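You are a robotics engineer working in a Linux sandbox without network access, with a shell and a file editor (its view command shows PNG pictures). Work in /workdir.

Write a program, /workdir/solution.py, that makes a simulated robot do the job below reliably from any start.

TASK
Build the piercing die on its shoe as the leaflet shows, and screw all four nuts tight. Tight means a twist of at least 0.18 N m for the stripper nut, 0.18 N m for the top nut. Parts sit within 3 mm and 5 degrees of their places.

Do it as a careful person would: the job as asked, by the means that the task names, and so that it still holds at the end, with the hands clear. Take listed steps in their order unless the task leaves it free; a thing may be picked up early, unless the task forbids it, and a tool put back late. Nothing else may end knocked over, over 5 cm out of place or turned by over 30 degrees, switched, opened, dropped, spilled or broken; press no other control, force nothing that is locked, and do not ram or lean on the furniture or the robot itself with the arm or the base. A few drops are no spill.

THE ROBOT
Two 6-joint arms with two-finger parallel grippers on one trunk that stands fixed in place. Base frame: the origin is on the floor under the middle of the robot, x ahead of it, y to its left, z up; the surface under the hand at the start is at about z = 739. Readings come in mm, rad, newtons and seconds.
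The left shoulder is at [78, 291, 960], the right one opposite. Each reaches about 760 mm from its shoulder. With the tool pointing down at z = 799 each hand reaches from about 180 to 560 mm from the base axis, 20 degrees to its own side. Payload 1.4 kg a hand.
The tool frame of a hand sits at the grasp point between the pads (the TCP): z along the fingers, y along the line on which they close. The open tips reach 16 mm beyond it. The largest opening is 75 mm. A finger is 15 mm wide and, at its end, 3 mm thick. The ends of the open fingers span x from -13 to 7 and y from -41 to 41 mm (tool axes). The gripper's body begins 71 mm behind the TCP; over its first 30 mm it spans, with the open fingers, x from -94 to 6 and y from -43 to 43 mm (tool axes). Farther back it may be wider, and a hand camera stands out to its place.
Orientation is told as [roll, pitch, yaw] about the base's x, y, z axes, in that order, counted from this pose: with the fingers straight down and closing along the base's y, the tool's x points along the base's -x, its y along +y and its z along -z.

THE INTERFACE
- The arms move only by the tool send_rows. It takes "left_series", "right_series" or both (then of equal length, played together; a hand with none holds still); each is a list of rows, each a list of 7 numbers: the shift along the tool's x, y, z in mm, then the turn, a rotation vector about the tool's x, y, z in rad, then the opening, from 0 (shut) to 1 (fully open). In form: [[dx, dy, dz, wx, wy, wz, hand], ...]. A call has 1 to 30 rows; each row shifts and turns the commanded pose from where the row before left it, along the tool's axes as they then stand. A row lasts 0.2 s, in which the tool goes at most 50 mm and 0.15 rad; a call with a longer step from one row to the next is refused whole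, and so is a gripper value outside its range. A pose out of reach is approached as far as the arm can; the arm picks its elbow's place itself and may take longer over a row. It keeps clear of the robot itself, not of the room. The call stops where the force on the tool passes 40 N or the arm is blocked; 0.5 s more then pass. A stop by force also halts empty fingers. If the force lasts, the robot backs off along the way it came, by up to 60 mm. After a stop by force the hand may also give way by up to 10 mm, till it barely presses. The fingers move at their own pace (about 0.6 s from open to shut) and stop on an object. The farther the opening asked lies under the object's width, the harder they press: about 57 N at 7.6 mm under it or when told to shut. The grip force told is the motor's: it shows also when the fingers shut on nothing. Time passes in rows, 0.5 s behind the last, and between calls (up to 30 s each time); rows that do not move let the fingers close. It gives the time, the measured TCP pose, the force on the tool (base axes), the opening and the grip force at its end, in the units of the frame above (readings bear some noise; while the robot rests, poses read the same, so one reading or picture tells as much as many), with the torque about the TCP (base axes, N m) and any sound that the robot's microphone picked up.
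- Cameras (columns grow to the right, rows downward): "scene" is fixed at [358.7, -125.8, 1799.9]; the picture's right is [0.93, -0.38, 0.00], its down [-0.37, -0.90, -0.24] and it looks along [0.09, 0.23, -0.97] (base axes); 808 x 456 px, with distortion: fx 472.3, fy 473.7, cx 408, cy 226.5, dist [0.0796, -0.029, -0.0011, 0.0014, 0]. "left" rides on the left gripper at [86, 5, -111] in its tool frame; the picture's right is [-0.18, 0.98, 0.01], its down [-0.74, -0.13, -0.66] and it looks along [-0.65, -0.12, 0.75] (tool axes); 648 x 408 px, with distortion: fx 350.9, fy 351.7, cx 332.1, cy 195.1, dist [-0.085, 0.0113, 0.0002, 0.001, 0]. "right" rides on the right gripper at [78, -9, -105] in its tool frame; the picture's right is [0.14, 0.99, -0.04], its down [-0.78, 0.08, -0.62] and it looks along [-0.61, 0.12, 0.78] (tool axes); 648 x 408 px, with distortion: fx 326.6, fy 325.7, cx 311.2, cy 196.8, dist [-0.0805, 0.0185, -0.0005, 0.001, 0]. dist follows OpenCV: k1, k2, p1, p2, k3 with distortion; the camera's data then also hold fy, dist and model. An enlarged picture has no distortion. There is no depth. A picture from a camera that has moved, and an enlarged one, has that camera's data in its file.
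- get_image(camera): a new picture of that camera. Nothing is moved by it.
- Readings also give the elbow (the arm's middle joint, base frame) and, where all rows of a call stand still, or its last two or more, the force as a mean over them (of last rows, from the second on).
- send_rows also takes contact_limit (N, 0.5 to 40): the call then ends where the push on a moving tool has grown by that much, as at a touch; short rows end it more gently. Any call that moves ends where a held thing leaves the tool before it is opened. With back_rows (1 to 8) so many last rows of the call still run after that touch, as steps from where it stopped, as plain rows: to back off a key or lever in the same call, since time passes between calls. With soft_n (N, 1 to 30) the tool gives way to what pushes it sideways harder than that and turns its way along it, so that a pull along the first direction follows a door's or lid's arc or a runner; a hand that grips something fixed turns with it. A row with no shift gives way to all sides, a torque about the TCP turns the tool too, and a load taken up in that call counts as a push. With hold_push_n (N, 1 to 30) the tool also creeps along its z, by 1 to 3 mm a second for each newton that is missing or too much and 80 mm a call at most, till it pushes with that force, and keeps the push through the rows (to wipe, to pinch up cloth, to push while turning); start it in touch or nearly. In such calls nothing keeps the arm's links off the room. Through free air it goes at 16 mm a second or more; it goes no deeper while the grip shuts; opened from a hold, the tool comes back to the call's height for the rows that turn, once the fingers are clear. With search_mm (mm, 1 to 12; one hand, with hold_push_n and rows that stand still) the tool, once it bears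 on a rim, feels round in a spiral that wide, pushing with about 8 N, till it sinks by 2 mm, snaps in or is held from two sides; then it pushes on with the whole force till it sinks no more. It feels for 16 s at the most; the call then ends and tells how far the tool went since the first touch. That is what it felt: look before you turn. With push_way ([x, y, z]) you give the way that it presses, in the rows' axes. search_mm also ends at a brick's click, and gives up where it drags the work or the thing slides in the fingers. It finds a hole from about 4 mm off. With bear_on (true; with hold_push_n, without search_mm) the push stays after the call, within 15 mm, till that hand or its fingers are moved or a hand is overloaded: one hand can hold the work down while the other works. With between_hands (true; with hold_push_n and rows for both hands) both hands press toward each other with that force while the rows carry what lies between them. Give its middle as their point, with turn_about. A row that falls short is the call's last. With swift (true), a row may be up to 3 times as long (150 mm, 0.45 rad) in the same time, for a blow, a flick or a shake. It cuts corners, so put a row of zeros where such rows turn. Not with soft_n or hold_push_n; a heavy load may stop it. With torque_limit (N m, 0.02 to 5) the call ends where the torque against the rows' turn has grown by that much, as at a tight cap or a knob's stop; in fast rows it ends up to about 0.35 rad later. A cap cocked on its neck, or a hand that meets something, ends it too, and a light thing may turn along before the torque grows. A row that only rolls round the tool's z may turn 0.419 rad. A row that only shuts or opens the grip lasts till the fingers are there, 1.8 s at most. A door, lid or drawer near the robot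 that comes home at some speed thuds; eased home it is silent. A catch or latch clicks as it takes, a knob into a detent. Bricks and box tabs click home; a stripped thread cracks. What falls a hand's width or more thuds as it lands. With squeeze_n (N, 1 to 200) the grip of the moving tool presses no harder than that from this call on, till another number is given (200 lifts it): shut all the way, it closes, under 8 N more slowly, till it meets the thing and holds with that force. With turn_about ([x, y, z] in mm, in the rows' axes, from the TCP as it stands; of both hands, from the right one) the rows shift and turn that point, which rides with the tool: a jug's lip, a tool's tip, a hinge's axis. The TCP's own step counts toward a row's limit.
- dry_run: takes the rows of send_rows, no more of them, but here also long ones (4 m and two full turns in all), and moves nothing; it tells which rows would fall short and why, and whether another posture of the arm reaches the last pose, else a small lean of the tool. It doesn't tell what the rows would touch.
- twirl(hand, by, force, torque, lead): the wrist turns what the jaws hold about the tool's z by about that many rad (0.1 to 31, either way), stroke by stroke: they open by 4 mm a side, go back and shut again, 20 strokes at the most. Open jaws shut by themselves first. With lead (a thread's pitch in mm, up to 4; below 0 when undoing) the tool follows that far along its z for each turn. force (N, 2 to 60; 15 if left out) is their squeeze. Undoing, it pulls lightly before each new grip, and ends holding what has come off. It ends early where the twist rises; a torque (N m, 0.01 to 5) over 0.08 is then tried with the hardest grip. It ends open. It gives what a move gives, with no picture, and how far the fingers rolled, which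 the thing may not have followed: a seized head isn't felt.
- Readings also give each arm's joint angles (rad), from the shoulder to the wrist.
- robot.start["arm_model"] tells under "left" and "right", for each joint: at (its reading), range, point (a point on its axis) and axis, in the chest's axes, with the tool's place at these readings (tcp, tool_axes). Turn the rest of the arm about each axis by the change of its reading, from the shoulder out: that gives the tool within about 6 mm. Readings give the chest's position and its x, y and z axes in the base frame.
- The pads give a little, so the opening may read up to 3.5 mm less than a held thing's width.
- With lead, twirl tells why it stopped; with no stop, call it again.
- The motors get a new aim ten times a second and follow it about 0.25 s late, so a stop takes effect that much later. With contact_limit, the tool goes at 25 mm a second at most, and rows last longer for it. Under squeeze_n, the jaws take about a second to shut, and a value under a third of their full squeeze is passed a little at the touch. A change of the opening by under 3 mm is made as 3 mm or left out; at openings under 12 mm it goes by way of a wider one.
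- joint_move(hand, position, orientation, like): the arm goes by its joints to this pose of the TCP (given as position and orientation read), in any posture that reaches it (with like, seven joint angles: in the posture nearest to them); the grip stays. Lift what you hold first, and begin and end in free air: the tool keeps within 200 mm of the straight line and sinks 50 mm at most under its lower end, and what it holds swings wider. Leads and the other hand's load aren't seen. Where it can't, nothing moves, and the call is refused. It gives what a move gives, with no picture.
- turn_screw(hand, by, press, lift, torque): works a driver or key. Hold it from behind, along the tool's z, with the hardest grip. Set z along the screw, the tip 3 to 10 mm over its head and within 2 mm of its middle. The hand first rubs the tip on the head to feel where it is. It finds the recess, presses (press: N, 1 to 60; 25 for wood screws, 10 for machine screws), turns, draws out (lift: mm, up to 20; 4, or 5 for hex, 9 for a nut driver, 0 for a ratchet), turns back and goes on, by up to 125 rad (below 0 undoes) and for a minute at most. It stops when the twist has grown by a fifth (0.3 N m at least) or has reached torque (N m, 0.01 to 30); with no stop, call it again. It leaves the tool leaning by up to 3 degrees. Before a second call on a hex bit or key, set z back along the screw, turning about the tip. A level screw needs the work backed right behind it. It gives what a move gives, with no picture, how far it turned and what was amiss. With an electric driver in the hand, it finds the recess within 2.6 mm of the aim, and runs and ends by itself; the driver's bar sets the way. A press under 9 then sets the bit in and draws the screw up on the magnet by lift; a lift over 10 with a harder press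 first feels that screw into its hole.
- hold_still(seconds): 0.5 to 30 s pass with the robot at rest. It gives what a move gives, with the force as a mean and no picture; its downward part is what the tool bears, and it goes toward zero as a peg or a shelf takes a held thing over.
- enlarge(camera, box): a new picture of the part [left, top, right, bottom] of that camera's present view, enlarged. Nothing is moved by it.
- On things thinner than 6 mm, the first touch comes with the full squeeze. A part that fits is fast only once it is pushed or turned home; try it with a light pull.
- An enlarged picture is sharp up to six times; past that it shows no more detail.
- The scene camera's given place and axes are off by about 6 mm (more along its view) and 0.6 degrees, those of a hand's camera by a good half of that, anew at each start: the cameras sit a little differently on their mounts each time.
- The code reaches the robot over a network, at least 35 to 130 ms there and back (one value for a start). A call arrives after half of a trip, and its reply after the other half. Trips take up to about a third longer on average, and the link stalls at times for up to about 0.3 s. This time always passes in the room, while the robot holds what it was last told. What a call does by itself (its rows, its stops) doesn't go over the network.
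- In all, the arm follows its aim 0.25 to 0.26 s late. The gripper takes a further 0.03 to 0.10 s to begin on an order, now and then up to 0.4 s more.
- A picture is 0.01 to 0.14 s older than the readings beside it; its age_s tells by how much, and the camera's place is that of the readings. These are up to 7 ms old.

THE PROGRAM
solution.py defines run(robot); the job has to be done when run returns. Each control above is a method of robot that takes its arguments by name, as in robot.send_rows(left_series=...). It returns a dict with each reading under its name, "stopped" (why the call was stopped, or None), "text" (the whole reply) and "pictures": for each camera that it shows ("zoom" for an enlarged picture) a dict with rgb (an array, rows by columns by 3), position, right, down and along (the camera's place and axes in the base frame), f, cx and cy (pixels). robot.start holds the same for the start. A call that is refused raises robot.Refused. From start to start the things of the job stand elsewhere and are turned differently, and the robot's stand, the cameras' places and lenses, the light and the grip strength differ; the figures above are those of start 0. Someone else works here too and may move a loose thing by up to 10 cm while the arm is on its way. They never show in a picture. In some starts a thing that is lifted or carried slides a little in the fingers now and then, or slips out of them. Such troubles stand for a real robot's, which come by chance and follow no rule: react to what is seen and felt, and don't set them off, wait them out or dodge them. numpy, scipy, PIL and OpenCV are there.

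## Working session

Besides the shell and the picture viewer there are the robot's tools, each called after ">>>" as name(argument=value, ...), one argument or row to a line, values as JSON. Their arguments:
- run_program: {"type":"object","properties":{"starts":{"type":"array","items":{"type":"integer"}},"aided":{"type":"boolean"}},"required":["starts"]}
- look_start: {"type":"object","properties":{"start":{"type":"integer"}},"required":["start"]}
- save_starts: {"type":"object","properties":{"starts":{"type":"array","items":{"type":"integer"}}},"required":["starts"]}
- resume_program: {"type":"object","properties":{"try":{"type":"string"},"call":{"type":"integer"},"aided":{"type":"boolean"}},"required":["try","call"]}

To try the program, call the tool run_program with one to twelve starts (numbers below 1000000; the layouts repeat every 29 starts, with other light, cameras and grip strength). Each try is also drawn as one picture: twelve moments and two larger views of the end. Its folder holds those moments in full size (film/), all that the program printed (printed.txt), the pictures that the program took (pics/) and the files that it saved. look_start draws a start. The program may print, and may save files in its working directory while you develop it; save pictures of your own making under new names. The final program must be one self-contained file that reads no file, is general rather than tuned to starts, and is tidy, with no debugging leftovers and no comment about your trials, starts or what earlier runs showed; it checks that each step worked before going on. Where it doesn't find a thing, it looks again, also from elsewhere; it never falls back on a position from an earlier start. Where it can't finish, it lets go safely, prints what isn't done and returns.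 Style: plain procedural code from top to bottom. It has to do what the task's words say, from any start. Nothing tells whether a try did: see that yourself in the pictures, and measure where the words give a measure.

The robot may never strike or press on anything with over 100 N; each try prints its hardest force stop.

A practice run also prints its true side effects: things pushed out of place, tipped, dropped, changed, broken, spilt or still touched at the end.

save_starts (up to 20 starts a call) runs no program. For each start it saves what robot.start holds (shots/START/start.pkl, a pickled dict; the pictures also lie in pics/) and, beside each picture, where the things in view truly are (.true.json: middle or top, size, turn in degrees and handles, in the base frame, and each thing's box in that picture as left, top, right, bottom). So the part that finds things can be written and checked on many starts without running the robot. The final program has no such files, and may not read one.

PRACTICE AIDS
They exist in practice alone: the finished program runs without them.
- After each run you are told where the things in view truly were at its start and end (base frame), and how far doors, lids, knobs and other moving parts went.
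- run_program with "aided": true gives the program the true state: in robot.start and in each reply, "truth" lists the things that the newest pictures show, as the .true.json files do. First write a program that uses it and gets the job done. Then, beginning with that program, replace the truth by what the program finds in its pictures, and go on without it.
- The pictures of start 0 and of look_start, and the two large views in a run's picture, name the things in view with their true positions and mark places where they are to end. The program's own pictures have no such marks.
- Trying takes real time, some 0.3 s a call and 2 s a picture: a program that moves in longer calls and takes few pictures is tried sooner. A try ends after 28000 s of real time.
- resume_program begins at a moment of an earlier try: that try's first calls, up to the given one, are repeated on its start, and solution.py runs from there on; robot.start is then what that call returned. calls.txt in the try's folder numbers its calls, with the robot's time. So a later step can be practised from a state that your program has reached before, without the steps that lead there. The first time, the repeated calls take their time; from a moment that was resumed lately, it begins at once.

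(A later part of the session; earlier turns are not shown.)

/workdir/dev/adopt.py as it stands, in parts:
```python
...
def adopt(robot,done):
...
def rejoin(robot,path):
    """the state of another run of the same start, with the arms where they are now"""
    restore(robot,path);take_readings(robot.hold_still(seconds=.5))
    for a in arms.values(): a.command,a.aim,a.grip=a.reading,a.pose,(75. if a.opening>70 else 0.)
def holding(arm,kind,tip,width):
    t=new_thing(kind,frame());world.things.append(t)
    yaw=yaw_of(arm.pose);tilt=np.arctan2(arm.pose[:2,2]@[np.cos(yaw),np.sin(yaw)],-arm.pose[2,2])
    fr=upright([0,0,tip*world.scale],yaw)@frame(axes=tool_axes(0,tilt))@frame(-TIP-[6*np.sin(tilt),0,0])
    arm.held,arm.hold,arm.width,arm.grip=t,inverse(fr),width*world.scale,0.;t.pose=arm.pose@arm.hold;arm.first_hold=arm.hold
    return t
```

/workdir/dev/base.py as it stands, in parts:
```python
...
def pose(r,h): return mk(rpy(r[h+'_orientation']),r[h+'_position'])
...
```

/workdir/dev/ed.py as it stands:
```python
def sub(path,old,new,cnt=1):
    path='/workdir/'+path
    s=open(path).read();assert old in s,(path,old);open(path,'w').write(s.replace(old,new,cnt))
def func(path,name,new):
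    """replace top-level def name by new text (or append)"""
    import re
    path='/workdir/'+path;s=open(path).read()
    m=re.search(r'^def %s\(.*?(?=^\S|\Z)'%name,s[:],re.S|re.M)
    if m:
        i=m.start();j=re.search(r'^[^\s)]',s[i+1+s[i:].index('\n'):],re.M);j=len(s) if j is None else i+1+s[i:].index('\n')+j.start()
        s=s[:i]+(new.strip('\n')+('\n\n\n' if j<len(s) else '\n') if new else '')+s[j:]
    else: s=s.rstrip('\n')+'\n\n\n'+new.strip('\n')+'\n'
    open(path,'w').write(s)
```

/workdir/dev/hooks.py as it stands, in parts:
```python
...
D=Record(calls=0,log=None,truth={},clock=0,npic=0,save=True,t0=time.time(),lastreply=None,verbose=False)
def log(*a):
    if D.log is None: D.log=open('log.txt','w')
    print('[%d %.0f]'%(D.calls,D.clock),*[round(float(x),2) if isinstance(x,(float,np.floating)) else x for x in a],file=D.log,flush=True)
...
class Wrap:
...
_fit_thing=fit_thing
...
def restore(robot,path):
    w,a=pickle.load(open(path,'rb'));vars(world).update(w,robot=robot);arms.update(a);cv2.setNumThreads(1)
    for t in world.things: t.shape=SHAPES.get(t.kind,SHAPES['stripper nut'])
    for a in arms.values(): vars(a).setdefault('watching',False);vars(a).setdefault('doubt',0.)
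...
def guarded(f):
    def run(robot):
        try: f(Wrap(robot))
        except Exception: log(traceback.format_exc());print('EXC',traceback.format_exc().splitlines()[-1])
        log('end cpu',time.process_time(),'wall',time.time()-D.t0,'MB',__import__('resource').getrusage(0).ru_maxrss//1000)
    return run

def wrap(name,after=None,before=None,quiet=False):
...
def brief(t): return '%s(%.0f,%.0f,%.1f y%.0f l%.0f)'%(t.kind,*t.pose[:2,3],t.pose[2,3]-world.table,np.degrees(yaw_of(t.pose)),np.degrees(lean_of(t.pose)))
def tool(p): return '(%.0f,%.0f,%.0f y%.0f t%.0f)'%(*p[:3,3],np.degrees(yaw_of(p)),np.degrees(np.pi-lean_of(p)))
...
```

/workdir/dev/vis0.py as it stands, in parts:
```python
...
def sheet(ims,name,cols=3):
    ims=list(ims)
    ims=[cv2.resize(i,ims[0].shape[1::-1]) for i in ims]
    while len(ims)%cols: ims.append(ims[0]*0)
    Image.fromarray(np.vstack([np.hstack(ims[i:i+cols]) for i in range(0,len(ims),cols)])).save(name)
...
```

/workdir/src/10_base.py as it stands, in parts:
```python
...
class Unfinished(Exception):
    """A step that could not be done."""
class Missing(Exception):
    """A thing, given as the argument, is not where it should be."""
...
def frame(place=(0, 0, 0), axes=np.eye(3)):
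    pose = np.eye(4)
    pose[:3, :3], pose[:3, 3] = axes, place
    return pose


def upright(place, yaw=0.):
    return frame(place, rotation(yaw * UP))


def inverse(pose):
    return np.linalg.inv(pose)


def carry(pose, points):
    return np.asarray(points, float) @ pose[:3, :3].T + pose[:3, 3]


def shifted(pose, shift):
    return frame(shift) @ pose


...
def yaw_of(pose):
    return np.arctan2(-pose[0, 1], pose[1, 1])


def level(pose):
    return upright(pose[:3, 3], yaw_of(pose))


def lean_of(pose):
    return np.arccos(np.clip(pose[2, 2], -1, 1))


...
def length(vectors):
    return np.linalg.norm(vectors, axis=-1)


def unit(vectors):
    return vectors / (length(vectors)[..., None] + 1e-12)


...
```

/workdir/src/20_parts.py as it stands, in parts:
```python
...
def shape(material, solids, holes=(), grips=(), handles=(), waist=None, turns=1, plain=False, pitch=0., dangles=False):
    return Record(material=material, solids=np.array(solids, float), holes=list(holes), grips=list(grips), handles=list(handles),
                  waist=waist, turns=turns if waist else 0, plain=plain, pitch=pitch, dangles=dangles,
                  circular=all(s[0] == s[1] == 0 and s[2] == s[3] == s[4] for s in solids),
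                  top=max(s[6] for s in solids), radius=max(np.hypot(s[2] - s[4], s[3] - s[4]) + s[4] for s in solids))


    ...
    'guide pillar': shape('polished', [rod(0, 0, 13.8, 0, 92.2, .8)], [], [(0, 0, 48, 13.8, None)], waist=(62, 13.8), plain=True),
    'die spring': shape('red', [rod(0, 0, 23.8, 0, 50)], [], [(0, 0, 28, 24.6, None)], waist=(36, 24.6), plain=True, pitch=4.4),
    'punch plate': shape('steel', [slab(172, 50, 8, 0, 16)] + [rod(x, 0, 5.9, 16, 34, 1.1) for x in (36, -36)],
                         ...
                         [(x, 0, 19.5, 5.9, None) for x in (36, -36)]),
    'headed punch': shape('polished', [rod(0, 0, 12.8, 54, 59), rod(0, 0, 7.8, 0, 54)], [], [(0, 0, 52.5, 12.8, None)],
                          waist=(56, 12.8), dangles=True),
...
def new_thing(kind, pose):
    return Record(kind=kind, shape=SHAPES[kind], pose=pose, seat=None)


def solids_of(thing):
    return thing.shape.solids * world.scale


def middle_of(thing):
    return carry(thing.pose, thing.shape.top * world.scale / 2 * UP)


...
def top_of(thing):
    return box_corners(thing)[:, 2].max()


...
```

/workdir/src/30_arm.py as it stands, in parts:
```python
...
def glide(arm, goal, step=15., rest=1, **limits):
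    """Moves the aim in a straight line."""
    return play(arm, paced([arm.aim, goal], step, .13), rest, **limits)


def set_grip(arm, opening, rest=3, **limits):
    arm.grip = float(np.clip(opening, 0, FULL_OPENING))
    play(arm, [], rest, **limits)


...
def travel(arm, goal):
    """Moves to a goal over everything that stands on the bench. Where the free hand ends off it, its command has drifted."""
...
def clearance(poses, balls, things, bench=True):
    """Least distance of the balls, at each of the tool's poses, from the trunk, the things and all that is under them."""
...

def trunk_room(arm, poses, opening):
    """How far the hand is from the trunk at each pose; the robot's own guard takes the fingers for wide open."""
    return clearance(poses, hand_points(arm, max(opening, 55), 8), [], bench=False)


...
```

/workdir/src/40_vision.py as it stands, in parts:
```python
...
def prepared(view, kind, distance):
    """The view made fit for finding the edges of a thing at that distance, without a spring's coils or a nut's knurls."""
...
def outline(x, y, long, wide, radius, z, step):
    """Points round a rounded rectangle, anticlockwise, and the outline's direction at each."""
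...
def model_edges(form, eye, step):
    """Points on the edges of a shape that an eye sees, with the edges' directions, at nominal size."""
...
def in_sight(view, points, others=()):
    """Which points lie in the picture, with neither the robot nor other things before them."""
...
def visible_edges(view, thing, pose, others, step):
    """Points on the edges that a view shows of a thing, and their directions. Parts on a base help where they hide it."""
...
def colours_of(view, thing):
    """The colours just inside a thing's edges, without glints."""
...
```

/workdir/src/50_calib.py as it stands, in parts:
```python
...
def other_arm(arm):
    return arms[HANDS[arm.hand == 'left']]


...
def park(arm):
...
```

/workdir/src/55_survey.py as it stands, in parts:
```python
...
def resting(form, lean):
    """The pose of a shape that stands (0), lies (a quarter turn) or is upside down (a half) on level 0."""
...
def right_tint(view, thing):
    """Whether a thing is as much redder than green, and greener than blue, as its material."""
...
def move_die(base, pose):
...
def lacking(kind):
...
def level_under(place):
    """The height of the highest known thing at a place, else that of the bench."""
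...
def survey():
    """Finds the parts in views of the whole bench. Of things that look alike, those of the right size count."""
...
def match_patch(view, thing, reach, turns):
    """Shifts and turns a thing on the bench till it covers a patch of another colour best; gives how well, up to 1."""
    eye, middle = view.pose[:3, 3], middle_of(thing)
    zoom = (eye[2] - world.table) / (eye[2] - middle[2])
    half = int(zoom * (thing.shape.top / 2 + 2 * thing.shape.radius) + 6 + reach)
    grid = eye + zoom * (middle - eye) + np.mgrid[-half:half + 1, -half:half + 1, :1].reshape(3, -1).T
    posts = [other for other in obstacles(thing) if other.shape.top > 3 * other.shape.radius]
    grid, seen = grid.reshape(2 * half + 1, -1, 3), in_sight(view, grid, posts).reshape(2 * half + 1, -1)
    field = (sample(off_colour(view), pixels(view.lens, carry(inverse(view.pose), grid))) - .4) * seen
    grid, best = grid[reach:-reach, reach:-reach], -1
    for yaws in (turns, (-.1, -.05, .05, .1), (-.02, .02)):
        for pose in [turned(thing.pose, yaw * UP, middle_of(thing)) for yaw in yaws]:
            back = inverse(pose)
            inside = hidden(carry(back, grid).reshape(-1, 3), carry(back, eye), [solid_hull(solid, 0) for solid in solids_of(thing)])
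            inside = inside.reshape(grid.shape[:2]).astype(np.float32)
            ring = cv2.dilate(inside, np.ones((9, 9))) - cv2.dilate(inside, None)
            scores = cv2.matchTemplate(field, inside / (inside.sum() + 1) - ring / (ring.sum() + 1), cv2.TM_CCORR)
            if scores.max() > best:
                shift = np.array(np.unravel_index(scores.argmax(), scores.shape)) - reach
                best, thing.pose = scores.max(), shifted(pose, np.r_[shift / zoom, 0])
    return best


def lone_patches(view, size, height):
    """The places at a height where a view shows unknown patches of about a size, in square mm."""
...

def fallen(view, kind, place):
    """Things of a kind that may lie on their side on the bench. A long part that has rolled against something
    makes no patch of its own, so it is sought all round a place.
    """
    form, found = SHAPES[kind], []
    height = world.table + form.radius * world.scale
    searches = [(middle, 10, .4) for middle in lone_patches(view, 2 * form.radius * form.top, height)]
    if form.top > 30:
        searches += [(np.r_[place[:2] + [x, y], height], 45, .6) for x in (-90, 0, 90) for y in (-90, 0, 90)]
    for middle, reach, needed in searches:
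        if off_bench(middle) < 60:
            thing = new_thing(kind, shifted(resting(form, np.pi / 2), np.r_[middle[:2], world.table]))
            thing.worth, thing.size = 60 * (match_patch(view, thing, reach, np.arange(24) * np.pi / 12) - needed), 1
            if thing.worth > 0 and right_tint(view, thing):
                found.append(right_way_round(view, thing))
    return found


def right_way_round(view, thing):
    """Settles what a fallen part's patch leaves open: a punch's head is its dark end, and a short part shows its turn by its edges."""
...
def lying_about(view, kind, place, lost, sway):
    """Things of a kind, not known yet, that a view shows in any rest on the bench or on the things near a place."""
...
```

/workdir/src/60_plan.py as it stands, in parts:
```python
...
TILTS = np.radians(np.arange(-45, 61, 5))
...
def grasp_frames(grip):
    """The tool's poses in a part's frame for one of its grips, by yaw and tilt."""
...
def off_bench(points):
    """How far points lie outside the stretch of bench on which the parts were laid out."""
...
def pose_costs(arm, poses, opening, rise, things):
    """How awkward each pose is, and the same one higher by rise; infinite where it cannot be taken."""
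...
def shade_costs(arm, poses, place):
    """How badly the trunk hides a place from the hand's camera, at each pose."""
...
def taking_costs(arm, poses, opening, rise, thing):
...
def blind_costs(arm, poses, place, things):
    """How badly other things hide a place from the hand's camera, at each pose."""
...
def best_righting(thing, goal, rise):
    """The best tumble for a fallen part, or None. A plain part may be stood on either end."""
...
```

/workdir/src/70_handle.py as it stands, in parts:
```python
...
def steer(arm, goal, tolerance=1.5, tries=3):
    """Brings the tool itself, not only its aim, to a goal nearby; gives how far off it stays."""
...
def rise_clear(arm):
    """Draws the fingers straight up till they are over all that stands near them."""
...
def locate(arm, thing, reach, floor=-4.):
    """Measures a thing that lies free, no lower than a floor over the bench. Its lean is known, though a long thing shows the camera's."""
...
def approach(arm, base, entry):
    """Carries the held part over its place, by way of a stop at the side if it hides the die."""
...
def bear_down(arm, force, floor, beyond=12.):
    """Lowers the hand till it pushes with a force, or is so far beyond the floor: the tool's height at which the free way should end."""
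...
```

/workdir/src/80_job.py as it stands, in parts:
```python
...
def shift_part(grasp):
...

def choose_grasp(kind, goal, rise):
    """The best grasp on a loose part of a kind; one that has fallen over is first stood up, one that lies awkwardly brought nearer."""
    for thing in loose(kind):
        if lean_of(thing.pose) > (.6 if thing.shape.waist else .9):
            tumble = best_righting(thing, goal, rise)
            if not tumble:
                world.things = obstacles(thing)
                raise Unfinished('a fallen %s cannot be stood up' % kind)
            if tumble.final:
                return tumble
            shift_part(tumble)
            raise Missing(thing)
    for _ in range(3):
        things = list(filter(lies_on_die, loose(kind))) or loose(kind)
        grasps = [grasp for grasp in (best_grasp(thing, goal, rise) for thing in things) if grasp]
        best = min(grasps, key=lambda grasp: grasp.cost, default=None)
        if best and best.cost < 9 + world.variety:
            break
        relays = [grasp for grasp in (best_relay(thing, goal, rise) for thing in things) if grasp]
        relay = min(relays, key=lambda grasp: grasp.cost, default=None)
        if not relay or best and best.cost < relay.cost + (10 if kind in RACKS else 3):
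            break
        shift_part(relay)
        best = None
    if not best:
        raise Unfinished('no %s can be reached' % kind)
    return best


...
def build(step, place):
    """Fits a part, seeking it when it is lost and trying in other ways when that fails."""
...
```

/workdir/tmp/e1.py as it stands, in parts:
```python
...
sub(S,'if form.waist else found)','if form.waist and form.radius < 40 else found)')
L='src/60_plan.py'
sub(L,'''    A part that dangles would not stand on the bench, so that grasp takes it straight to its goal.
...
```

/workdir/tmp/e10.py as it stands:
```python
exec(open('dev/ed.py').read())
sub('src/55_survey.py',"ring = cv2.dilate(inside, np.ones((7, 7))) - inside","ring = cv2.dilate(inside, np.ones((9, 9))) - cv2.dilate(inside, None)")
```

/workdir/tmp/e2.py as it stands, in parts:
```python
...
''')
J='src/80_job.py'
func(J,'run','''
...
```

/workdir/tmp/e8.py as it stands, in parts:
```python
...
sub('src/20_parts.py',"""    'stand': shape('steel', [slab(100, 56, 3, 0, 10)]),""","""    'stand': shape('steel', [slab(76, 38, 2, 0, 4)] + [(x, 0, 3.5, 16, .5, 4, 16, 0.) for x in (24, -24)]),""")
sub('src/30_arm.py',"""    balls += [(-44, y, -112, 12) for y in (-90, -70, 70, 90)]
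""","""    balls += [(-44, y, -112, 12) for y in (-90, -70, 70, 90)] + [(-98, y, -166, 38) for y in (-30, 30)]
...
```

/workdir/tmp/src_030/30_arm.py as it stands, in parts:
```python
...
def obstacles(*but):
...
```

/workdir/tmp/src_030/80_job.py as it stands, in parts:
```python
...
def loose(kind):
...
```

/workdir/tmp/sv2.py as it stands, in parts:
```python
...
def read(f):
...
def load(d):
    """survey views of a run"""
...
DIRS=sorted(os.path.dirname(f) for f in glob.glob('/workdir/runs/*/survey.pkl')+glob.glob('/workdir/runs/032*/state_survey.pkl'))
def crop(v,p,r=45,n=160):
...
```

View /workdir/tmp/a.png

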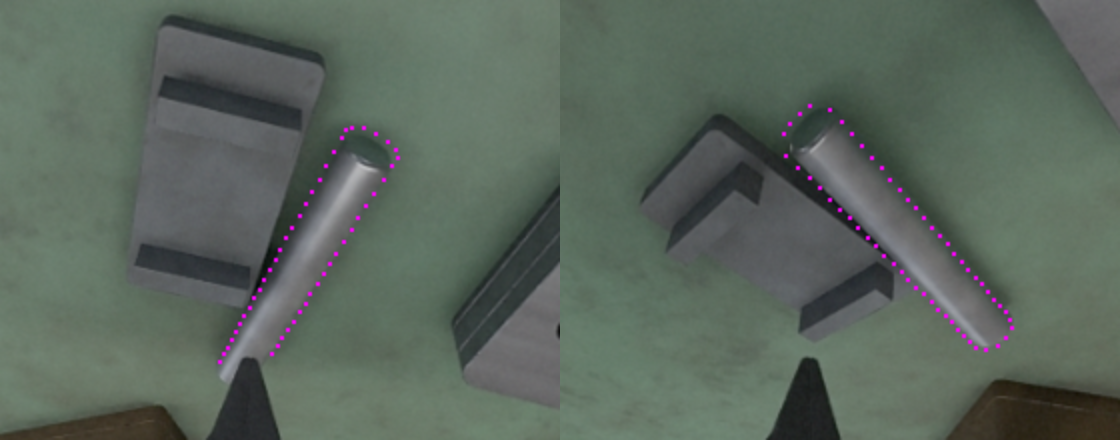

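```bash
cd /workdir && cat > tmp/e11.py <<'E'
exec(open('dev/ed.py').read())
S='src/55_survey.py'
sub(S,"""    grid, best = grid[reach:-reach, reach:-reach], -1
""","""    grid, best, shift = grid[reach:-reach, reach:-reach], -1, np.zeros(2)
""")
sub(S,"yaw * UP, middle_of(thing)) for yaw in yaws]:","yaw * UP, middle) for yaw in yaws]:")
sub(S,"""                shift = np.array(np.unravel_index(scores.argmax(), scores.shape)) - reach
                best, thing.pose = scores.max(), shifted(pose, np.r_[shift / zoom, 0])
""","""                best, thing.pose, shift = scores.max(), pose, np.array(np.unravel_index(scores.argmax(), scores.shape)) - reach
    thing.pose = shifted(thing.pose, np.r_[shift / zoom, 0])
""")
E
python3 tmp/e11.py; cat > tmp/fs.py <<'E'
exec(open('/workdir/tmp/sv2.py').read())
restore(None,'runs/062_start203/state_end.pkl');V=pickle.load(open('runs/062_start203/stand.pkl','rb'))
world.things.append(new_thing('stand',upright([517,-88,world.table],.07)))
P=np.array([520,-60,740.])
_mp=match_patch;ims=[]
def match_patch(view,thing,reach,turns):
    m=middle_of(thing);r=_mp(view,thing,reach,turns)
    if r>.42 and right_tint(view,thing) and level_under(middle_of(thing))<world.table+6:
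        f=_fit_thing([prepared(view,thing.kind,length(middle_of(thing)-view.pose[:3,3]))],thing,[3,3,1,.01,.01,.05])
        vis=len(visible_edges(view, thing, thing.pose, world.things, 3)[0])/len(model_edges(thing.shape, carry(inverse(thing.pose), view.pose[:3, 3]) / world.scale, 3)[0])
        print(' mp',reach,'%.2f'%r,brief(thing),'share %.2f least %.2f n %d vis %.2f'%(f.share,f.least,f.count,vis),len(ims));ims.append(crop(view,middle_of(thing),60))
    return r
for v in V:
    v.grey=np.ones(3);fallen(v,'guide pillar',P)
for d in DIRS[:2]:
    V=load(d);print(d,[t.kind for t in world.things]);break
E
python3 tmp/fs.py; ls -la runs/030_start0/*.pkl; ls runs/047_start126/*.pkl | head -30; ls tmp/*.pkl
```

```text
 mp 45 0.62 guide pillar(579,-83,6.9 y170 l90) share 0.27 least 0.25 n 98 vis 0.67 0
 mp 45 0.56 guide pillar(579,-81,6.9 y168 l90) share 0.60 least 0.57 n 128 vis 0.93 1
-rw-r--r-- 1 agent agent    18224 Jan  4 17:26 runs/030_start0/state_4_1.pkl
-rw-r--r-- 1 agent agent    18383 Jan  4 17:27 runs/030_start0/state_4_2.pkl
-rw-r--r-- 1 agent agent    18542 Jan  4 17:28 runs/030_start0/state_5_1.pkl
-rw-r--r-- 1 agent agent    18701 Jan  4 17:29 runs/030_start0/state_5_2.pkl
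-rw-r--r-- 1 agent agent    18860 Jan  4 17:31 runs/030_start0/state_6_1.pkl
-rw-r--r-- 1 agent agent    19218 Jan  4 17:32 runs/030_start0/state_7_1.pkl
-rw-r--r-- 1 agent agent    17861 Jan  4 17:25 runs/030_start0/state_cal.pkl
-rw-r--r-- 1 agent agent 11735378 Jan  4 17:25 runs/030_start0/survey.pkl
runs/047_start126/state_10.pkl
runs/047_start126/state_11.pkl
runs/047_start126/state_12.pkl
runs/047_start126/state_13.pkl
runs/047_start126/state_14.pkl
runs/047_start126/state_15.pkl
runs/047_start126/state_2.pkl
runs/047_start126/state_3.pkl
runs/047_start126/state_4.pkl
runs/047_start126/state_5.pkl
runs/047_start126/state_6.pkl
runs/047_start126/state_7.pkl
runs/047_start126/state_8.pkl
runs/047_start126/state_9.pkl
runs/047_start126/state_survey.pkl
tmp/cal1.pkl
tmp/d1.pkl
tmp/fp.pkl
tmp/i0.pkl
tmp/i1.pkl
tmp/kn.pkl
tmp/ly.pkl
tmp/probe.pklTraceback (most recent call last):
  File "/workdir/tmp/fs.py", line 16, in <module>
    V=load(d);print(d,[t.kind for t in world.things]);break
  File "<string>", line 28, in load
  File "/workdir/src/40_vision.py", line 221, in colours_of
    places, normals = edge_pixels(view, thing.pose, *visible_edges(view, thing, thing.pose, [], 2))
                                                     ~~~~~~~~~~~~~^^^^^^^^^^^^^^^^^^^^^^^^^^^^^^^^
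  File "/workdir/src/40_vision.py", line 192, in visible_edges
    clear = in_sight(view, carry(pose, points), others)
  File "/workdir/src/40_vision.py", line 170, in in_sight
    blinds = [(pose, hand_hulls(opening), 0) for pose, opening in view.hands] + [(frame(), [solid_hull(TRUNK[0], 0)], 0)]
                                                                  ^^^^^^^^^^
AttributeError: 'types.SimpleNamespace' object has no attribute 'hands'. Did you mean: 'hand'?
```

```bash
cd /workdir && sed -i 's/height\], 45, .6)/height], 45, .5)/' src/55_survey.py && cat > tmp/fs3.py <<'E'
exec(open('/workdir/tmp/sv2.py').read())
ims=[]
for d in [DIRS[int(i)] for i in sys.argv[2:]]:
    restore(None,d+'/state_cal.pkl');V=pickle.load(open(d+'/survey.pkl','rb'))['views']
    for v in V:
        a=arms[min(HANDS,key=lambda h:abs(arms[h].lens-v.lens).sum())];v.hand=a.hand;v.hands=[(v.pose@inverse(a.mount),0)];v.levels={};v.grey=np.ones(3)
    for h in HANDS:
        G=[colours_of(v,world.shoe) for v in V if v.hand==h];G=[np.median(g,0) for g in G if g is not None and len(g)>100];g=np.median([g/g.mean() for g in G],0)
        for v in V:
            if v.hand==h: v.grey=g
    place=lambda v:v.pose[:3,3]+v.pose[:3,:3]@[0,-.3,1]*(world.table-v.pose[2,3])/(v.pose[2,:3]@[0,-.3,1])
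    views_over=lambda places,*a:[(place(v),v) for v in V]
    checkpoint=lambda n:None
    survey();print(d,len(V),[s.kind for s in STEPS if lacking(s.kind)],flush=True)
    proposals_=proposals;proposals=lambda *a:[]
    for v in V:
        for kind in('guide pillar','headed punch','die spring'):
            for t in lying_about(v,kind,place(v),None,.01):
                print(len(ims),brief(t),round(t.worth,1),flush=True);im=crop(v,middle_of(t),60);cv2.putText(im,'%s %.0f'%(kind[-6:],t.worth),(2,12),0,.45,(255,255,0));ims.append(im)
    proposals=proposals_
if ims: sheet(ims,sys.argv[1],10)
E
(timeout 550 python3 tmp/fs3.py tmp/a.png 0 1 > tmp/o0 2>&1 &  timeout 550 python3 tmp/fs3.py tmp/b.png 3 4 > tmp/o1 2>&1; wait); cat tmp/o0 tmp/o1 | cut -c1-120 | head -90
```

```text
/workdir/runs/030_start0 12 ['die spring']
0 headed punch(322,-169,6.4 y94 l90) 7.2
1 headed punch(303,138,6.4 y-88 l90) 4.6
2 guide pillar(471,-274,6.9 y-174 l90) 0.4
3 headed punch(581,246,6.4 y149 l90) 1.8
4 headed punch(375,284,6.4 y-26 l90) 8.0
/workdir/runs/030_start1 12 []
5 headed punch(428,249,6.6 y145 l90) 0.6
/workdir/runs/030_start2 12 []
/workdir/runs/030_start3 12 []
```

View /workdir/tmp/a.png

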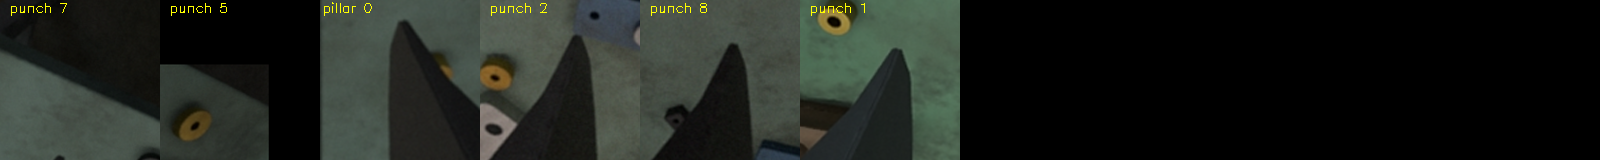

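```bash
cd /workdir && cat > tmp/e12.py <<'E'
exec(open('dev/ed.py').read())
func('src/55_survey.py','fallen','''def fallen(view, kind, place):
    """Things of a kind that may lie on their side on the bench. A long part that has rolled against something
    makes no patch of its own, so it is sought next to all things round a place.
    """
    form, found = SHAPES[kind], []
    height = world.table + form.radius * world.scale
    searches = [(middle, True) for middle in lone_patches(view, 2 * form.radius * form.top, height)]
    searches += [(place + [x, y, 0], False) for x in (-90, 0, 90) for y in (-90, 0, 90) if form.top > 30]
    for middle, alone in searches:
        if off_bench(middle) < 60:
            thing = new_thing(kind, shifted(resting(form, np.pi / 2), np.r_[middle[:2], world.table]))
            match = match_patch(view, thing, 10 if alone else 45, np.arange(24) * np.pi / 12)
            thing.worth, thing.size = 60 * (match - (.4 if alone else .5)), 1
            if thing.worth > 0 and right_tint(view, thing) and (alone or room_round(thing) < 8 and in_sight(view, middle_of(thing)[None])[0]):
                found.append(right_way_round(view, thing))
    return found
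''')
sub('src/30_arm.py','''def trunk_room(''','''def room_round(thing):
    """How far a rod is from the other things."""
    balls = np.array([(0, 0, z, thing.shape.radius) for z in np.linspace(0, thing.shape.top, 8)]) * world.scale
    return clearance(thing.pose[None], balls, obstacles(thing), bench=False)[0]


def trunk_room(''')
E
python3 tmp/e12.py; cat > solution.py <<'E'
SRC='/workdir/src'
exec(open('/workdir/dev/hooks.py').read())
exec(open('/workdir/dev/adopt.py').read())
D.limit=700
def setup(robot):
    rejoin(robot,'/workdir/runs/062_start203/state_end.pkl')
    for a in arms.values(): a.greys=[np.ones(3)]
    p=new_thing('guide pillar',frame());p.seat=frame(np.array([66,0,4])*world.scale);world.things.append(p);move_die(world.shoe,world.shoe.pose)
    T=world.table
    world.things+=[new_thing('stand',upright([517,-88,T],.07)),new_thing('punch plate',upright([632,139,T],np.radians(122))),new_thing('rack',upright([660,368,T],np.radians(104))),new_thing('top nut',upright([362,-58,T]))]
    world.bench=(np.array([t.pose[:3,3] for t in world.things]+[[425,-250,T],[344,100,T]])@PRISM_FACES[:16].T).max(0)
def test(robot):
    setup(robot)
    build(STEPS[4],-66)
run=guarded(test)
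E
```

```text
(no output)
```

>>> resume_program(
  try="048_start203",
  call=869,
)

```text
start 203: the program ran to its end; ended at 1442 s after 130 calls; force stops 0; side effects: none; picture: runs/064_start203/film.png
truly, at the start (base frame, mm): die shoe middle [528.0, 78.0, 763.0], turned -95.0 degrees; stripper plate middle [517.0, -80.0, 760.0], turned 4.0 degrees; punch plate middle [630.0, 145.0, 756.0], turned 122.0 degrees; backing plate middle [510.0, 333.0, 749.0], turned 68.0 degrees; die button middle [425.0, -243.0, 747.0], turned 170.0 degrees; strip guide middle [426.0, 40.0, 745.0], turned -30.0 degrees; guide pillar middle [651.0, 398.0, 793.0], turned 52.0 degrees; die spring middle [494.0, 433.0, 764.0], turned 163.0 degrees; headed punch middle [648.0, -103.0, 777.0], turned -88.0 degrees; die button middle [584.0, 9.0, 747.0], turned 97.0 degrees; strip guide middle [456.0, 235.0, 745.0], turned -69.0 degrees; guide pillar middle [664.0, 346.0, 793.0], turned 75.0 degrees; die spring middle [392.0, 134.0, 764.0], turned 178.0 degrees; headed punch middle [674.0, -146.0, 777.0], turned 170.0 degrees; stripper nut middle [344.0, 106.0, 746.0], turned -18.0 degrees; top nut middle [362.0, -50.0, 746.0], turned 112.0 degrees
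truly, at the end (base frame, mm): die shoe middle [527.0, 78.0, 763.0], turned -96.0 degrees; stripper plate middle [527.0, 78.0, 776.0], turned 84.0 degrees; punch plate middle [612.0, 120.0, 756.0], turned 115.0 degrees; backing plate middle [510.0, 333.0, 749.0], turned 68.0 degrees; strip guide middle [524.0, 42.0, 767.0], turned 84.0 degrees; guide pillar middle [534.0, 144.0, 789.0], turned -45.0 degrees; die spring middle [494.0, 433.0, 764.0], turned 163.0 degrees; headed punch middle [648.0, -103.0, 777.0], turned -88.0 degrees; strip guide middle [531.0, 114.0, 767.0], turned -96.0 degrees; guide pillar middle [520.0, 13.0, 789.0], turned -20.0 degrees; die spring middle [392.0, 134.0, 764.0], turned 178.0 degrees; headed punch middle [674.0, -146.0, 777.0], turned 170.0 degrees; stripper nut middle [531.0, 114.0, 787.0], turned -31.0 degrees; top nut middle [362.0, -50.0, 746.0], turned 112.0 degrees; stripper nut middle [524.0, 42.0, 787.0], turned 38.0 degrees; top nut middle [431.0, 120.0, 746.0], turned -142.0 degrees
A guide pillar is no longer where it was; seeking it.
A guide pillar is no longer where it was; seeking it.
A guide pillar is no longer where it was; seeking it.
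```

```bash
cd /workdir; grep -v "   fit\|travel\|steer" runs/064_start203/log.txt | cut -c1-200 | head -70
```

```text
[2 1249] TRUTH guide pillar []
[2 1249] SEEK guide pillar None
[4 1251] cand guide pillar (534,136,8.0 y-0 l1) w32 s1.000 (538,136,21.9 y0 l0) w5 s1.000
[4 1251] lying [] 1
[6 1255] cand guide pillar (559,7,6.9 y82 l90) w1 s1.000 (601,199,6.9 y-65 l90) w1 s1.000 (554,-24,6.9 y82 l90) w1 s1.000
[6 1255] lying [] 2
[8 1259] cand guide pillar (533,140,8.0 y-0 l2) w22 s1.000 (532,141,0.0 y-0 l3) w17 s1.000 (535,138,21.9 y-0 l2) w12 s1.000 (586,-87,6.9 y163 l90) w2 s1.000
[8 1259] lying ['guide pillar(586,-87,6.9 y163 l90)'] 3
[11 1270] cand guide pillar (491,-65,6.9 y-10 l90) w18 s1.000
[11 1270] lying ['guide pillar(491,-65,6.9 y-10 l90)'] 4
[11 1270] SEEK found guide pillar(491,-65,6.9 y-10 l90)
[11 1270] FIT guide pillar -66
[11 1270] GRIP guide pillar(581,-82,6.9 y170 l90) right cost 14.67 take (519,-71,755 y-10 t10) give (419,0,758 y-30 t10)
[27 1289]   gripped 11.8 of 13.76 guide pillar(567,-79,13.8 y170 l90)
[28 1291]   ! send_rows stopped in row 6 (right hand): the held thing left the tool; the commanded pose is now the measured one {'stopped in row 6 (right hand)': 'the held thing left the tool; the com
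[28 1291] RAISE choose_grasp Missing guide pillar at play 111
[29 1291] TRUTH guide pillar []
[29 1291] SEEK guide pillar guide pillar(567,-79,45.5 y170 l90)
[31 1293] cand guide pillar (582,-51,6.9 y174 l90) w27 s1.000
[31 1293] lying ['guide pillar(582,-51,6.9 y174 l90)'] 5
[33 1299] cand guide pillar (577,-47,6.9 y174 l90) w25 s1.000
[33 1299] lying ['guide pillar(577,-47,6.9 y174 l90)'] 6
[33 1299] SEEK found guide pillar(577,-47,6.9 y174 l90)
[33 1299] FIT guide pillar -66
[33 1299] GRIP guide pillar(577,-47,6.9 y174 l90) right cost 8.04 take (513,-41,755 y-6 t20) give (398,19,758 y30 t20)
[40 1309]   gripped 12.9 of 13.76 guide pillar(578,-47,6.9 y174 l90)
[42 1312] SET_DOWN [453.52  50.9  745.8 ]
[51 1325]   set down
[51 1325] RAISE choose_grasp Missing guide pillar at choose_grasp 25
[52 1325] TRUTH guide pillar []
[52 1325] SEEK guide pillar guide pillar(453,50,7.8 y-150 l90)
[55 1334] cand guide pillar (459,49,6.9 y-150 l90) w25 s1.000 (531,137,8.0 y-0 l1) w23 s1.000 (539,139,-0.0 y-0 l1) w20 s1.000
[55 1334] lying ['guide pillar(459,49,6.9 y-150 l90)'] 9
[57 1339] cand guide pillar (456,47,6.9 y-151 l90) w26 s1.000
[57 1339] lying ['guide pillar(456,47,6.9 y-151 l90)'] 10
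[57 1339] SEEK found guide pillar(456,47,6.9 y-151 l90)
[57 1339] FIT guide pillar -66
[57 1339] GRIP guide pillar(456,47,6.9 y-151 l90) left cost 0.79 take (397,15,753 y-151 t30) give (411,-5,810 y30 t60)
[74 1363]   gripped 12.9 of 13.76 guide pillar(457,50,6.9 y-150 l90)
[76 1365] SET_DOWN [419.76  -0.14 741.65]
[85 1382]   set down
[85 1382] RAISE choose_grasp Missing guide pillar at choose_grasp 25
[86 1382] TRUTH guide pillar []
[86 1382] SEEK guide pillar guide pillar(420,2,10.3 y30 l0)
[88 1386] cand guide pillar (426,3,-0.0 y-0 l1) w57 s1.000 (422,4,7.9 y0 l1) w48 s1.000 (418,6,14.0 y-0 l5) w29 s1.000 (529,134,8.0 y0 l1) w17 s1.000 (536,137,0.0 y0 l2) w16 s1.000
[88 1386] lying ['guide pillar(426,3,-0.0 y-0 l1)', 'guide pillar(422,4,7.9 y0 l1)', 'guide pillar(315,-80,6.9 y-88 l90)'] 19
[90 1390] cand guide pillar (426,3,-0.0 y-2 l2) w157 s1.000 (422,9,14.0 y-0 l2) w125 s1.000 (424,6,8.0 y-0 l2) w103 s1.000
[90 1390] lying ['guide pillar(426,3,-0.0 y-2 l2)', 'guide pillar(424,6,8.0 y-0 l2)'] 20
[90 1390] SEEK found guide pillar(426,4,-0.0 y-2 l0)
[90 1390] FIT guide pillar -66
[90 1390] GRIP guide pillar(426,4,-0.0 y-2 l0) right cost 2.13 take (423,0,800 y58 t30) give (522,2,804 y74 t30)
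[102 1409]   gripped 12.9 of 13.76 guide pillar(424,5,-2.4 y-2 l0)
[107 1414]   LOOKOUT (319,62,940 y-0 t43) worker (523,2,839 y73 t27) cpu 0.04
[112 1420]     two 0.69 147 [-0.5 -2.2  1.3 -2.6  0.4  0. ] 2.49
[112 1420]     two 0.31 143 [-1.8 -5.3 -1.2 -4.8  1.7  0. ] 2.35
[112 1420]     two 0.69 146 [ 1.1  3.7  0.8  4.1 -1.4 -0.1] 2.49
[112 1420]     two 0.23 136 [-0.2  0.9  2.2 -0.2  0.3  0.1] 14.31
[112 1420]     two 0.34 155 [ 1.3  0.3  1.2 -2.5 -1.1  0.5] 16.29
[112 1420]    cross True [45, 46] cpu 0.43
[112 1420]   miss [  3.3   1.7 -19.2   2.8  -1.2  -0.8] axis [  3.3   1.7 -19.2] push 0.0 
[117 1424]     two 0.79 114 [-0.2 -0.  -0.7 -0.   0.1 -0. ] 1.29
[117 1424]     two 0.79 114 [-1.8 -5.9 -0.8 -6.7  1.9 -0.1] 1.28
[117 1424]     two 0.78 114 [ 1.4  5.8 -1.4  6.6 -1.7 -0.2] 1.31
[117 1424]     two 0.35 155 [-1.9  3.7  5.1  8.1  1.4  0.7] 20.97
[117 1424]     two 0.28 169 [ 0.9 -2.4 -0.5 -6.1 -0.5  0.6] 21.34
[117 1424]    cross True [51, 52] cpu 0.43
[117 1424]   miss [ -0.    0.2 -13.4   1.5  -0.7  -0.7] axis [ -0.    0.2 -13.4] push 0.16 
[119 1429]    bear 2 10 12.64 over floor 3.1
[122 1429]     two 0.78 91 [ 0.1 -0.1 -1.5 -0.2 -0.1  0. ] 1.26
[122 1429]     two 0.78 92 [-1.6 -6.  -1.8 -6.8  1.8 -0.1] 1.24
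```

```bash
cd /workdir && python3 - <<'E'
s=open('solution.py').read()
open('dev/s203.py','w').write(s[s.index('def setup'):s.index('def test')])
s=s[:s.index('def setup')]+'''exec(open('/workdir/dev/s203.py').read())
def test(robot):
    setup(robot);arm=arms['left'];holding(arm,'guide pillar',48,13.8)
    try: approach(arm,world.shoe,inverse(world.shoe.pose)@upright(carry(world.shoe.pose,[-66,0,22])))
    except Unfinished as e: log(e)
    build(STEPS[4],-66)
run=guarded(test)
'''
open('solution.py','w').write(s)
E
```

```text
(no output)
```

>>> resume_program(
  try="048_start203",
  call=817,
)

```text
start 203: the program ran to its end; ended at 1200 s after 0 calls; force stops 0; side effects: ds pillar is still touched; picture: runs/065_start203/film.png
truly, at the start (base frame, mm): die shoe middle [528.0, 78.0, 763.0], turned -95.0 degrees; stripper plate middle [517.0, -80.0, 760.0], turned 4.0 degrees; punch plate middle [630.0, 145.0, 756.0], turned 122.0 degrees; backing plate middle [510.0, 333.0, 749.0], turned 68.0 degrees; die button middle [425.0, -243.0, 747.0], turned 170.0 degrees; strip guide middle [426.0, 40.0, 745.0], turned -30.0 degrees; guide pillar middle [651.0, 398.0, 793.0], turned 52.0 degrees; die spring middle [494.0, 433.0, 764.0], turned 163.0 degrees; headed punch middle [648.0, -103.0, 777.0], turned -88.0 degrees; die button middle [584.0, 9.0, 747.0], turned 97.0 degrees; strip guide middle [456.0, 235.0, 745.0], turned -69.0 degrees; guide pillar middle [664.0, 346.0, 793.0], turned 75.0 degrees; die spring middle [392.0, 134.0, 764.0], turned 178.0 degrees; headed punch middle [674.0, -146.0, 777.0], turned 170.0 degrees; stripper nut middle [344.0, 106.0, 746.0], turned -18.0 degrees; top nut middle [362.0, -50.0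, 746.0], turned 112.0 degrees
truly, at the end (base frame, mm): die shoe middle [527.0, 78.0, 763.0], turned -96.0 degrees; stripper plate middle [527.0, 78.0, 776.0], turned 84.0 degrees; punch plate middle [612.0, 120.0, 756.0], turned 115.0 degrees; backing plate middle [510.0, 333.0, 749.0], turned 68.0 degrees; strip guide middle [524.0, 42.0, 767.0], turned 84.0 degrees; guide pillar middle [534.0, 144.0, 789.0], turned -45.0 degrees; die spring middle [494.0, 433.0, 764.0], turned 163.0 degrees; headed punch middle [648.0, -103.0, 777.0], turned -88.0 degrees; die button middle [529.0, 90.0, 761.0], turned 41.0 degrees; strip guide middle [531.0, 114.0, 767.0], turned -96.0 degrees; guide pillar middle [544.0, 1.0, 789.0], turned 35.0 degrees; die spring middle [392.0, 134.0, 764.0], turned 178.0 degrees; headed punch middle [674.0, -146.0, 777.0], turned 170.0 degrees; stripper nut middle [531.0, 114.0, 787.0], turned -32.0 degrees; top nut middle [362.0, -50.0, 746.0], turned 112.0 degrees; stripper nut middle [523.0, 42.0, 787.0], turned 38.0 degrees
EXC RuntimeError: dev time limit
```

```bash
cd /workdir; grep -v "   fit\|travel\|steer\| two\|cand\|TRUTH\|cross" runs/065_start203/log.txt | cut -c1-170 | head -60
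```

```text
[1 0] Traceback (most recent call last):
  File "<string>", line 76, in run
  File "solution.py", line 7, in test
    setup(robot);arm=arms['left'];holding(arm,'guide pillar',48,13.8)
    ~~~~~^^^^^^^
  File "<string>", line 2, in setup
  File "<string>", line 18, in rejoin
  File "<string>", line 17, in f
RuntimeError: dev time limit

[1 0] end cpu 1.55 wall 2286.14 MB 59
```

```bash
cd /workdir && cat > tmp/e13.py <<'E'
exec(open('dev/ed.py').read())
func('src/30_arm.py','room_round','''def room_round(thing, shift=(0, 0, 0)):
    """How far a thing is from the others, or would be after a shift."""
    solid = solids_of(thing)[0]
    points = np.vstack([outline(*solid[:5], z, 8)[0] for z in np.linspace(0, solid[6], 8)])
    return clearance(shifted(thing.pose, shift)[None], np.c_[points, np.zeros(len(points))], obstacles(thing), bench=False)[0]
''')
open('src/60_plan.py','a').write('''

def best_drag(thing):
    """The hand, its pose on a part's top and the way along which that part is best drawn into the open; or None."""
    middle, others = middle_of(thing), obstacles(thing)
    way = max(35 * PRISM_FACES[:16], key=lambda way: 3 * room_round(thing, way / 5) + room_round(thing, way) - length((middle + way)[:2] - [420, 0]) / 4)
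    poses = shifted(grasp_frames((0, 0, 0, 0, None)), np.r_[middle[:2], top_of(thing)] + 2 * unit(way))
    costs = np.array([pose_costs(arm, poses, 0, 40, others) + pose_costs(arm, shifted(poses, way), 0, 20, others) + 20 * TILTS ** 2
                      + shade_costs(arm, poses, middle) + blind_costs(arm, shifted(poses, 25 * UP), middle, others) for arm in arms.values()])
    hand, yaw, tilt = np.unravel_index(costs.argmin(), costs.shape)
    if np.isfinite(costs.min()):
        return Record(arm=arms[HANDS[hand]], frame=inverse(thing.pose) @ poses[yaw, tilt], way=way)
''')
J='src/80_job.py'
sub(J,'''def choose_grasp(''','''def drag_clear(thing):
    """Draws a part that cannot be gripped where it lies into the open, with the finger tips pressed on it; it has to be sought anew then."""
    plan = best_drag(thing)
    if not plan:
        world.things = obstacles(thing)
        raise Unfinished('a %s cannot be taken where it lies' % thing.kind)
    arm = plan.arm
    park(other_arm(arm))
    arm.grip = 0.
    travel(arm, shifted(thing.pose @ plan.frame, 45 * UP))
    try:
        for reach, height in ((22, 24), (5, 5)):
            locate(arm, thing, reach)
            steer(arm, shifted(thing.pose @ plan.frame, height * UP))
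        arm.tare = min(arm.force[2], 5)
        bear_down(arm, 10 if thing.shape.radius > 40 else 5, arm.pose[2, 3] - 5, 24)
        glide(arm, shifted(arm.aim, plan.way), 3, contact_limit=20)
    finally:
        rise_clear(arm)
    raise Missing(thing)


def choose_grasp(''')
sub(J,'''                world.things = obstacles(thing)
                raise Unfinished('a fallen %s cannot be stood up' % kind)
''','''                drag_clear(thing)
''')
sub(J,'''    if not best:
        raise Unfinished('no %s can be reached' % kind)
''','''    if not best:
        drag_clear(things[0])
''')
sub('dev/hooks.py',"        try: f(Wrap(robot))","        D.t0=time.time()\n        try: f(Wrap(robot))")
open('dev/hooks.py','a').write('''
wrap('best_drag',lambda r,t:log('DRAG',brief(t),r and (r.arm.hand,tool(t.pose@r.frame),r.way),'cpu',D.cpu))
''')
E
python3 tmp/e13.py; python3 - <<'E'
s=open('solution.py').read()
s=s.replace("def test(robot):",'''def wedge(th,side=1,x=0):
    """lays a lying rod along the shoe and rolls it against it"""
    S=world.shoe.pose;best=None;r=th.shape.radius
    for arm in arms.values():
      for y0 in (0,np.pi):
        for y1 in (0,np.pi):
            fr=shifted(grasp_frames((0,0,0,0,0))[0],(2.5-r)*UP)
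            takes=upright(middle_of(th),yaw_of(th.pose)+y0)@fr;gives=upright(carry(S,[x,side*(33+r+20),r+3]),yaw_of(S)+y1)@fr
            c=taking_costs(arm,takes,2*r+18,15,th)+pose_costs(arm,gives,2*r+18,15,obstacles(th))+6*TILTS**2;i=c.argmin()
            if not best or c[i]<best.cost: best=Record(cost=c[i],arm=arm,thing=th,frame=inverse(th.pose)@takes[i],width=2*r,opening=2*r+18,goal=gives[i]@inverse(takes[i])@th.pose)
    shift_part(best);arm=best.arm
    set_grip(arm,0);out=S[:3,1]*side
    g=shifted(best.goal@best.frame,(r+12)*out+1*UP)
    travel(arm,shifted(g,35*UP));steer(arm,g);glide(arm,shifted(arm.aim,-30*out),2);glide(arm,shifted(arm.aim,8*out),3);rise_clear(arm)
    log('WEDGED');raise Missing(th)
_cg=choose_grasp;D.wedges=1
def choose_grasp(kind,*a):
    if D.wedges and lean_of(loose(kind)[0].pose)>1: D.wedges-=1;wedge(loose(kind)[0])
    return _cg(kind,*a)
def test(robot):''').replace('D.limit=700','D.limit=1000')
open('solution.py','w').write(s)
E
cat > tmp/dg.py <<'E'
exec(open('/workdir/tmp/sv2.py').read())
restore(None,glob.glob('runs/064_start203/state_*.pkl')[0]);log=print
for side in(1,-1):
  for kind in('guide pillar','headed punch','die spring'):
    f=SHAPES[kind];t=new_thing(kind,level(world.shoe.pose)@frame([0,side*(33+f.radius),world.table-world.shoe.pose[2,3]])@resting(f,np.pi/2));world.things.append(t)
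    print(best_righting(t,world.shoe.pose@frame([12,0,40]),30) is None);best_drag(t);world.things.pop()
E
python3 tmp/dg.py
```

```text
True
DRAG guide pillar(484,31,6.9 y84 l90) ('left', '(488,78,766 y-90 t15)', array([-32.34, -13.39,   0.  ])) cpu 0.5901304750000003
True
DRAG headed punch(487,47,6.4 y84 l90) ('left', '(488,78,765 y-100 t15)', array([-32.34, -13.39,   0.  ])) cpu 0.580406376
True
DRAG die spring(482,52,11.9 y84 l90) ('left', '(483,75,776 y-120 t0)', array([-24.75, -24.75,   0.  ])) cpu 0.603751205
True
DRAG guide pillar(564,22,6.9 y84 l90) ('left', '(566,67,766 y-10 t30)', array([ 24.75, -24.75,   0.  ])) cpu 0.20016878399999882
True
DRAG headed punch(565,39,6.4 y84 l90) ('left', '(565,67,765 y-10 t30)', array([ 24.75, -24.75,   0.  ])) cpu 0.21101048200000072
True
DRAG die spring(571,43,11.9 y84 l90) ('left', '(571,68,776 y-30 t30)', array([ 24.75, -24.75,   0.  ])) cpu 0.19150730700000018
```

>>> resume_program(
  try="048_start203",
  call=817,
)

```text
start 203: the program ran to its end; ended at 1424 s after 152 calls; force stops 2, the hardest at 53 N; side effects: none; picture: runs/066_start203/film.png
truly, at the start (base frame, mm): die shoe middle [528.0, 78.0, 763.0], turned -95.0 degrees; stripper plate middle [517.0, -80.0, 760.0], turned 4.0 degrees; punch plate middle [630.0, 145.0, 756.0], turned 122.0 degrees; backing plate middle [510.0, 333.0, 749.0], turned 68.0 degrees; die button middle [425.0, -243.0, 747.0], turned 170.0 degrees; strip guide middle [426.0, 40.0, 745.0], turned -30.0 degrees; guide pillar middle [651.0, 398.0, 793.0], turned 52.0 degrees; die spring middle [494.0, 433.0, 764.0], turned 163.0 degrees; headed punch middle [648.0, -103.0, 777.0], turned -88.0 degrees; die button middle [584.0, 9.0, 747.0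], turned 97.0 degrees; strip guide middle [456.0, 235.0, 745.0], turned -69.0 degrees; guide pillar middle [664.0, 346.0, 793.0], turned 75.0 degrees; die spring middle [392.0, 134.0, 764.0], turned 178.0 degrees; headed punch middle [674.0, -146.0, 777.0], turned 170.0 degrees; stripper nut middle [344.0, 106.0, 746.0], turned -18.0 degrees; top nut middle [362.0, -50.0, 746.0], turned 112.0 degrees
truly, at the end (base frame, mm): die shoe middle [527.0, 78.0, 763.0], turned -96.0 degrees; stripper plate middle [527.0, 78.0, 776.0], turned 84.0 degrees; punch plate middle [611.0, 120.0, 756.0], turned 114.0 degrees; backing plate middle [510.0, 333.0, 749.0], turned 68.0 degrees; die button middle [526.0, 66.0, 761.0], turned -73.0 degrees; strip guide middle [524.0, 42.0, 767.0], turned 84.0 degrees; guide pillar middle [534.0, 144.0, 789.0], turned -45.0 degrees; die spring middle [494.0, 433.0, 764.0], turned 163.0 degrees; headed punch middle [648.0, -103.0, 777.0], turned -88.0 degrees; strip guide middle [531.0, 114.0, 767.0], turned -96.0 degrees; guide pillar middle [520.0, 13.0, 789.0], turned -134.0 degrees; die spring middle [392.0, 134.0, 764.0], turned 178.0 degrees; headed punch middle [674.0, -146.0, 777.0], turned 170.0 degrees; stripper nut middle [531.0, 114.0, 787.0], turned -32.0 degrees; top nut middle [362.0, -50.0, 746.0], turned 112.0 degrees; stripper nut middle [524.0, 42.0, 787.0], turned 38.0 degrees
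A guide pillar is no longer where it was; seeking it.
Trying again, because the fingers do not get round the guide pillar.
A guide pillar is no longer where it was; seeking it.
A guide pillar is no longer where it was; seeking it.
```

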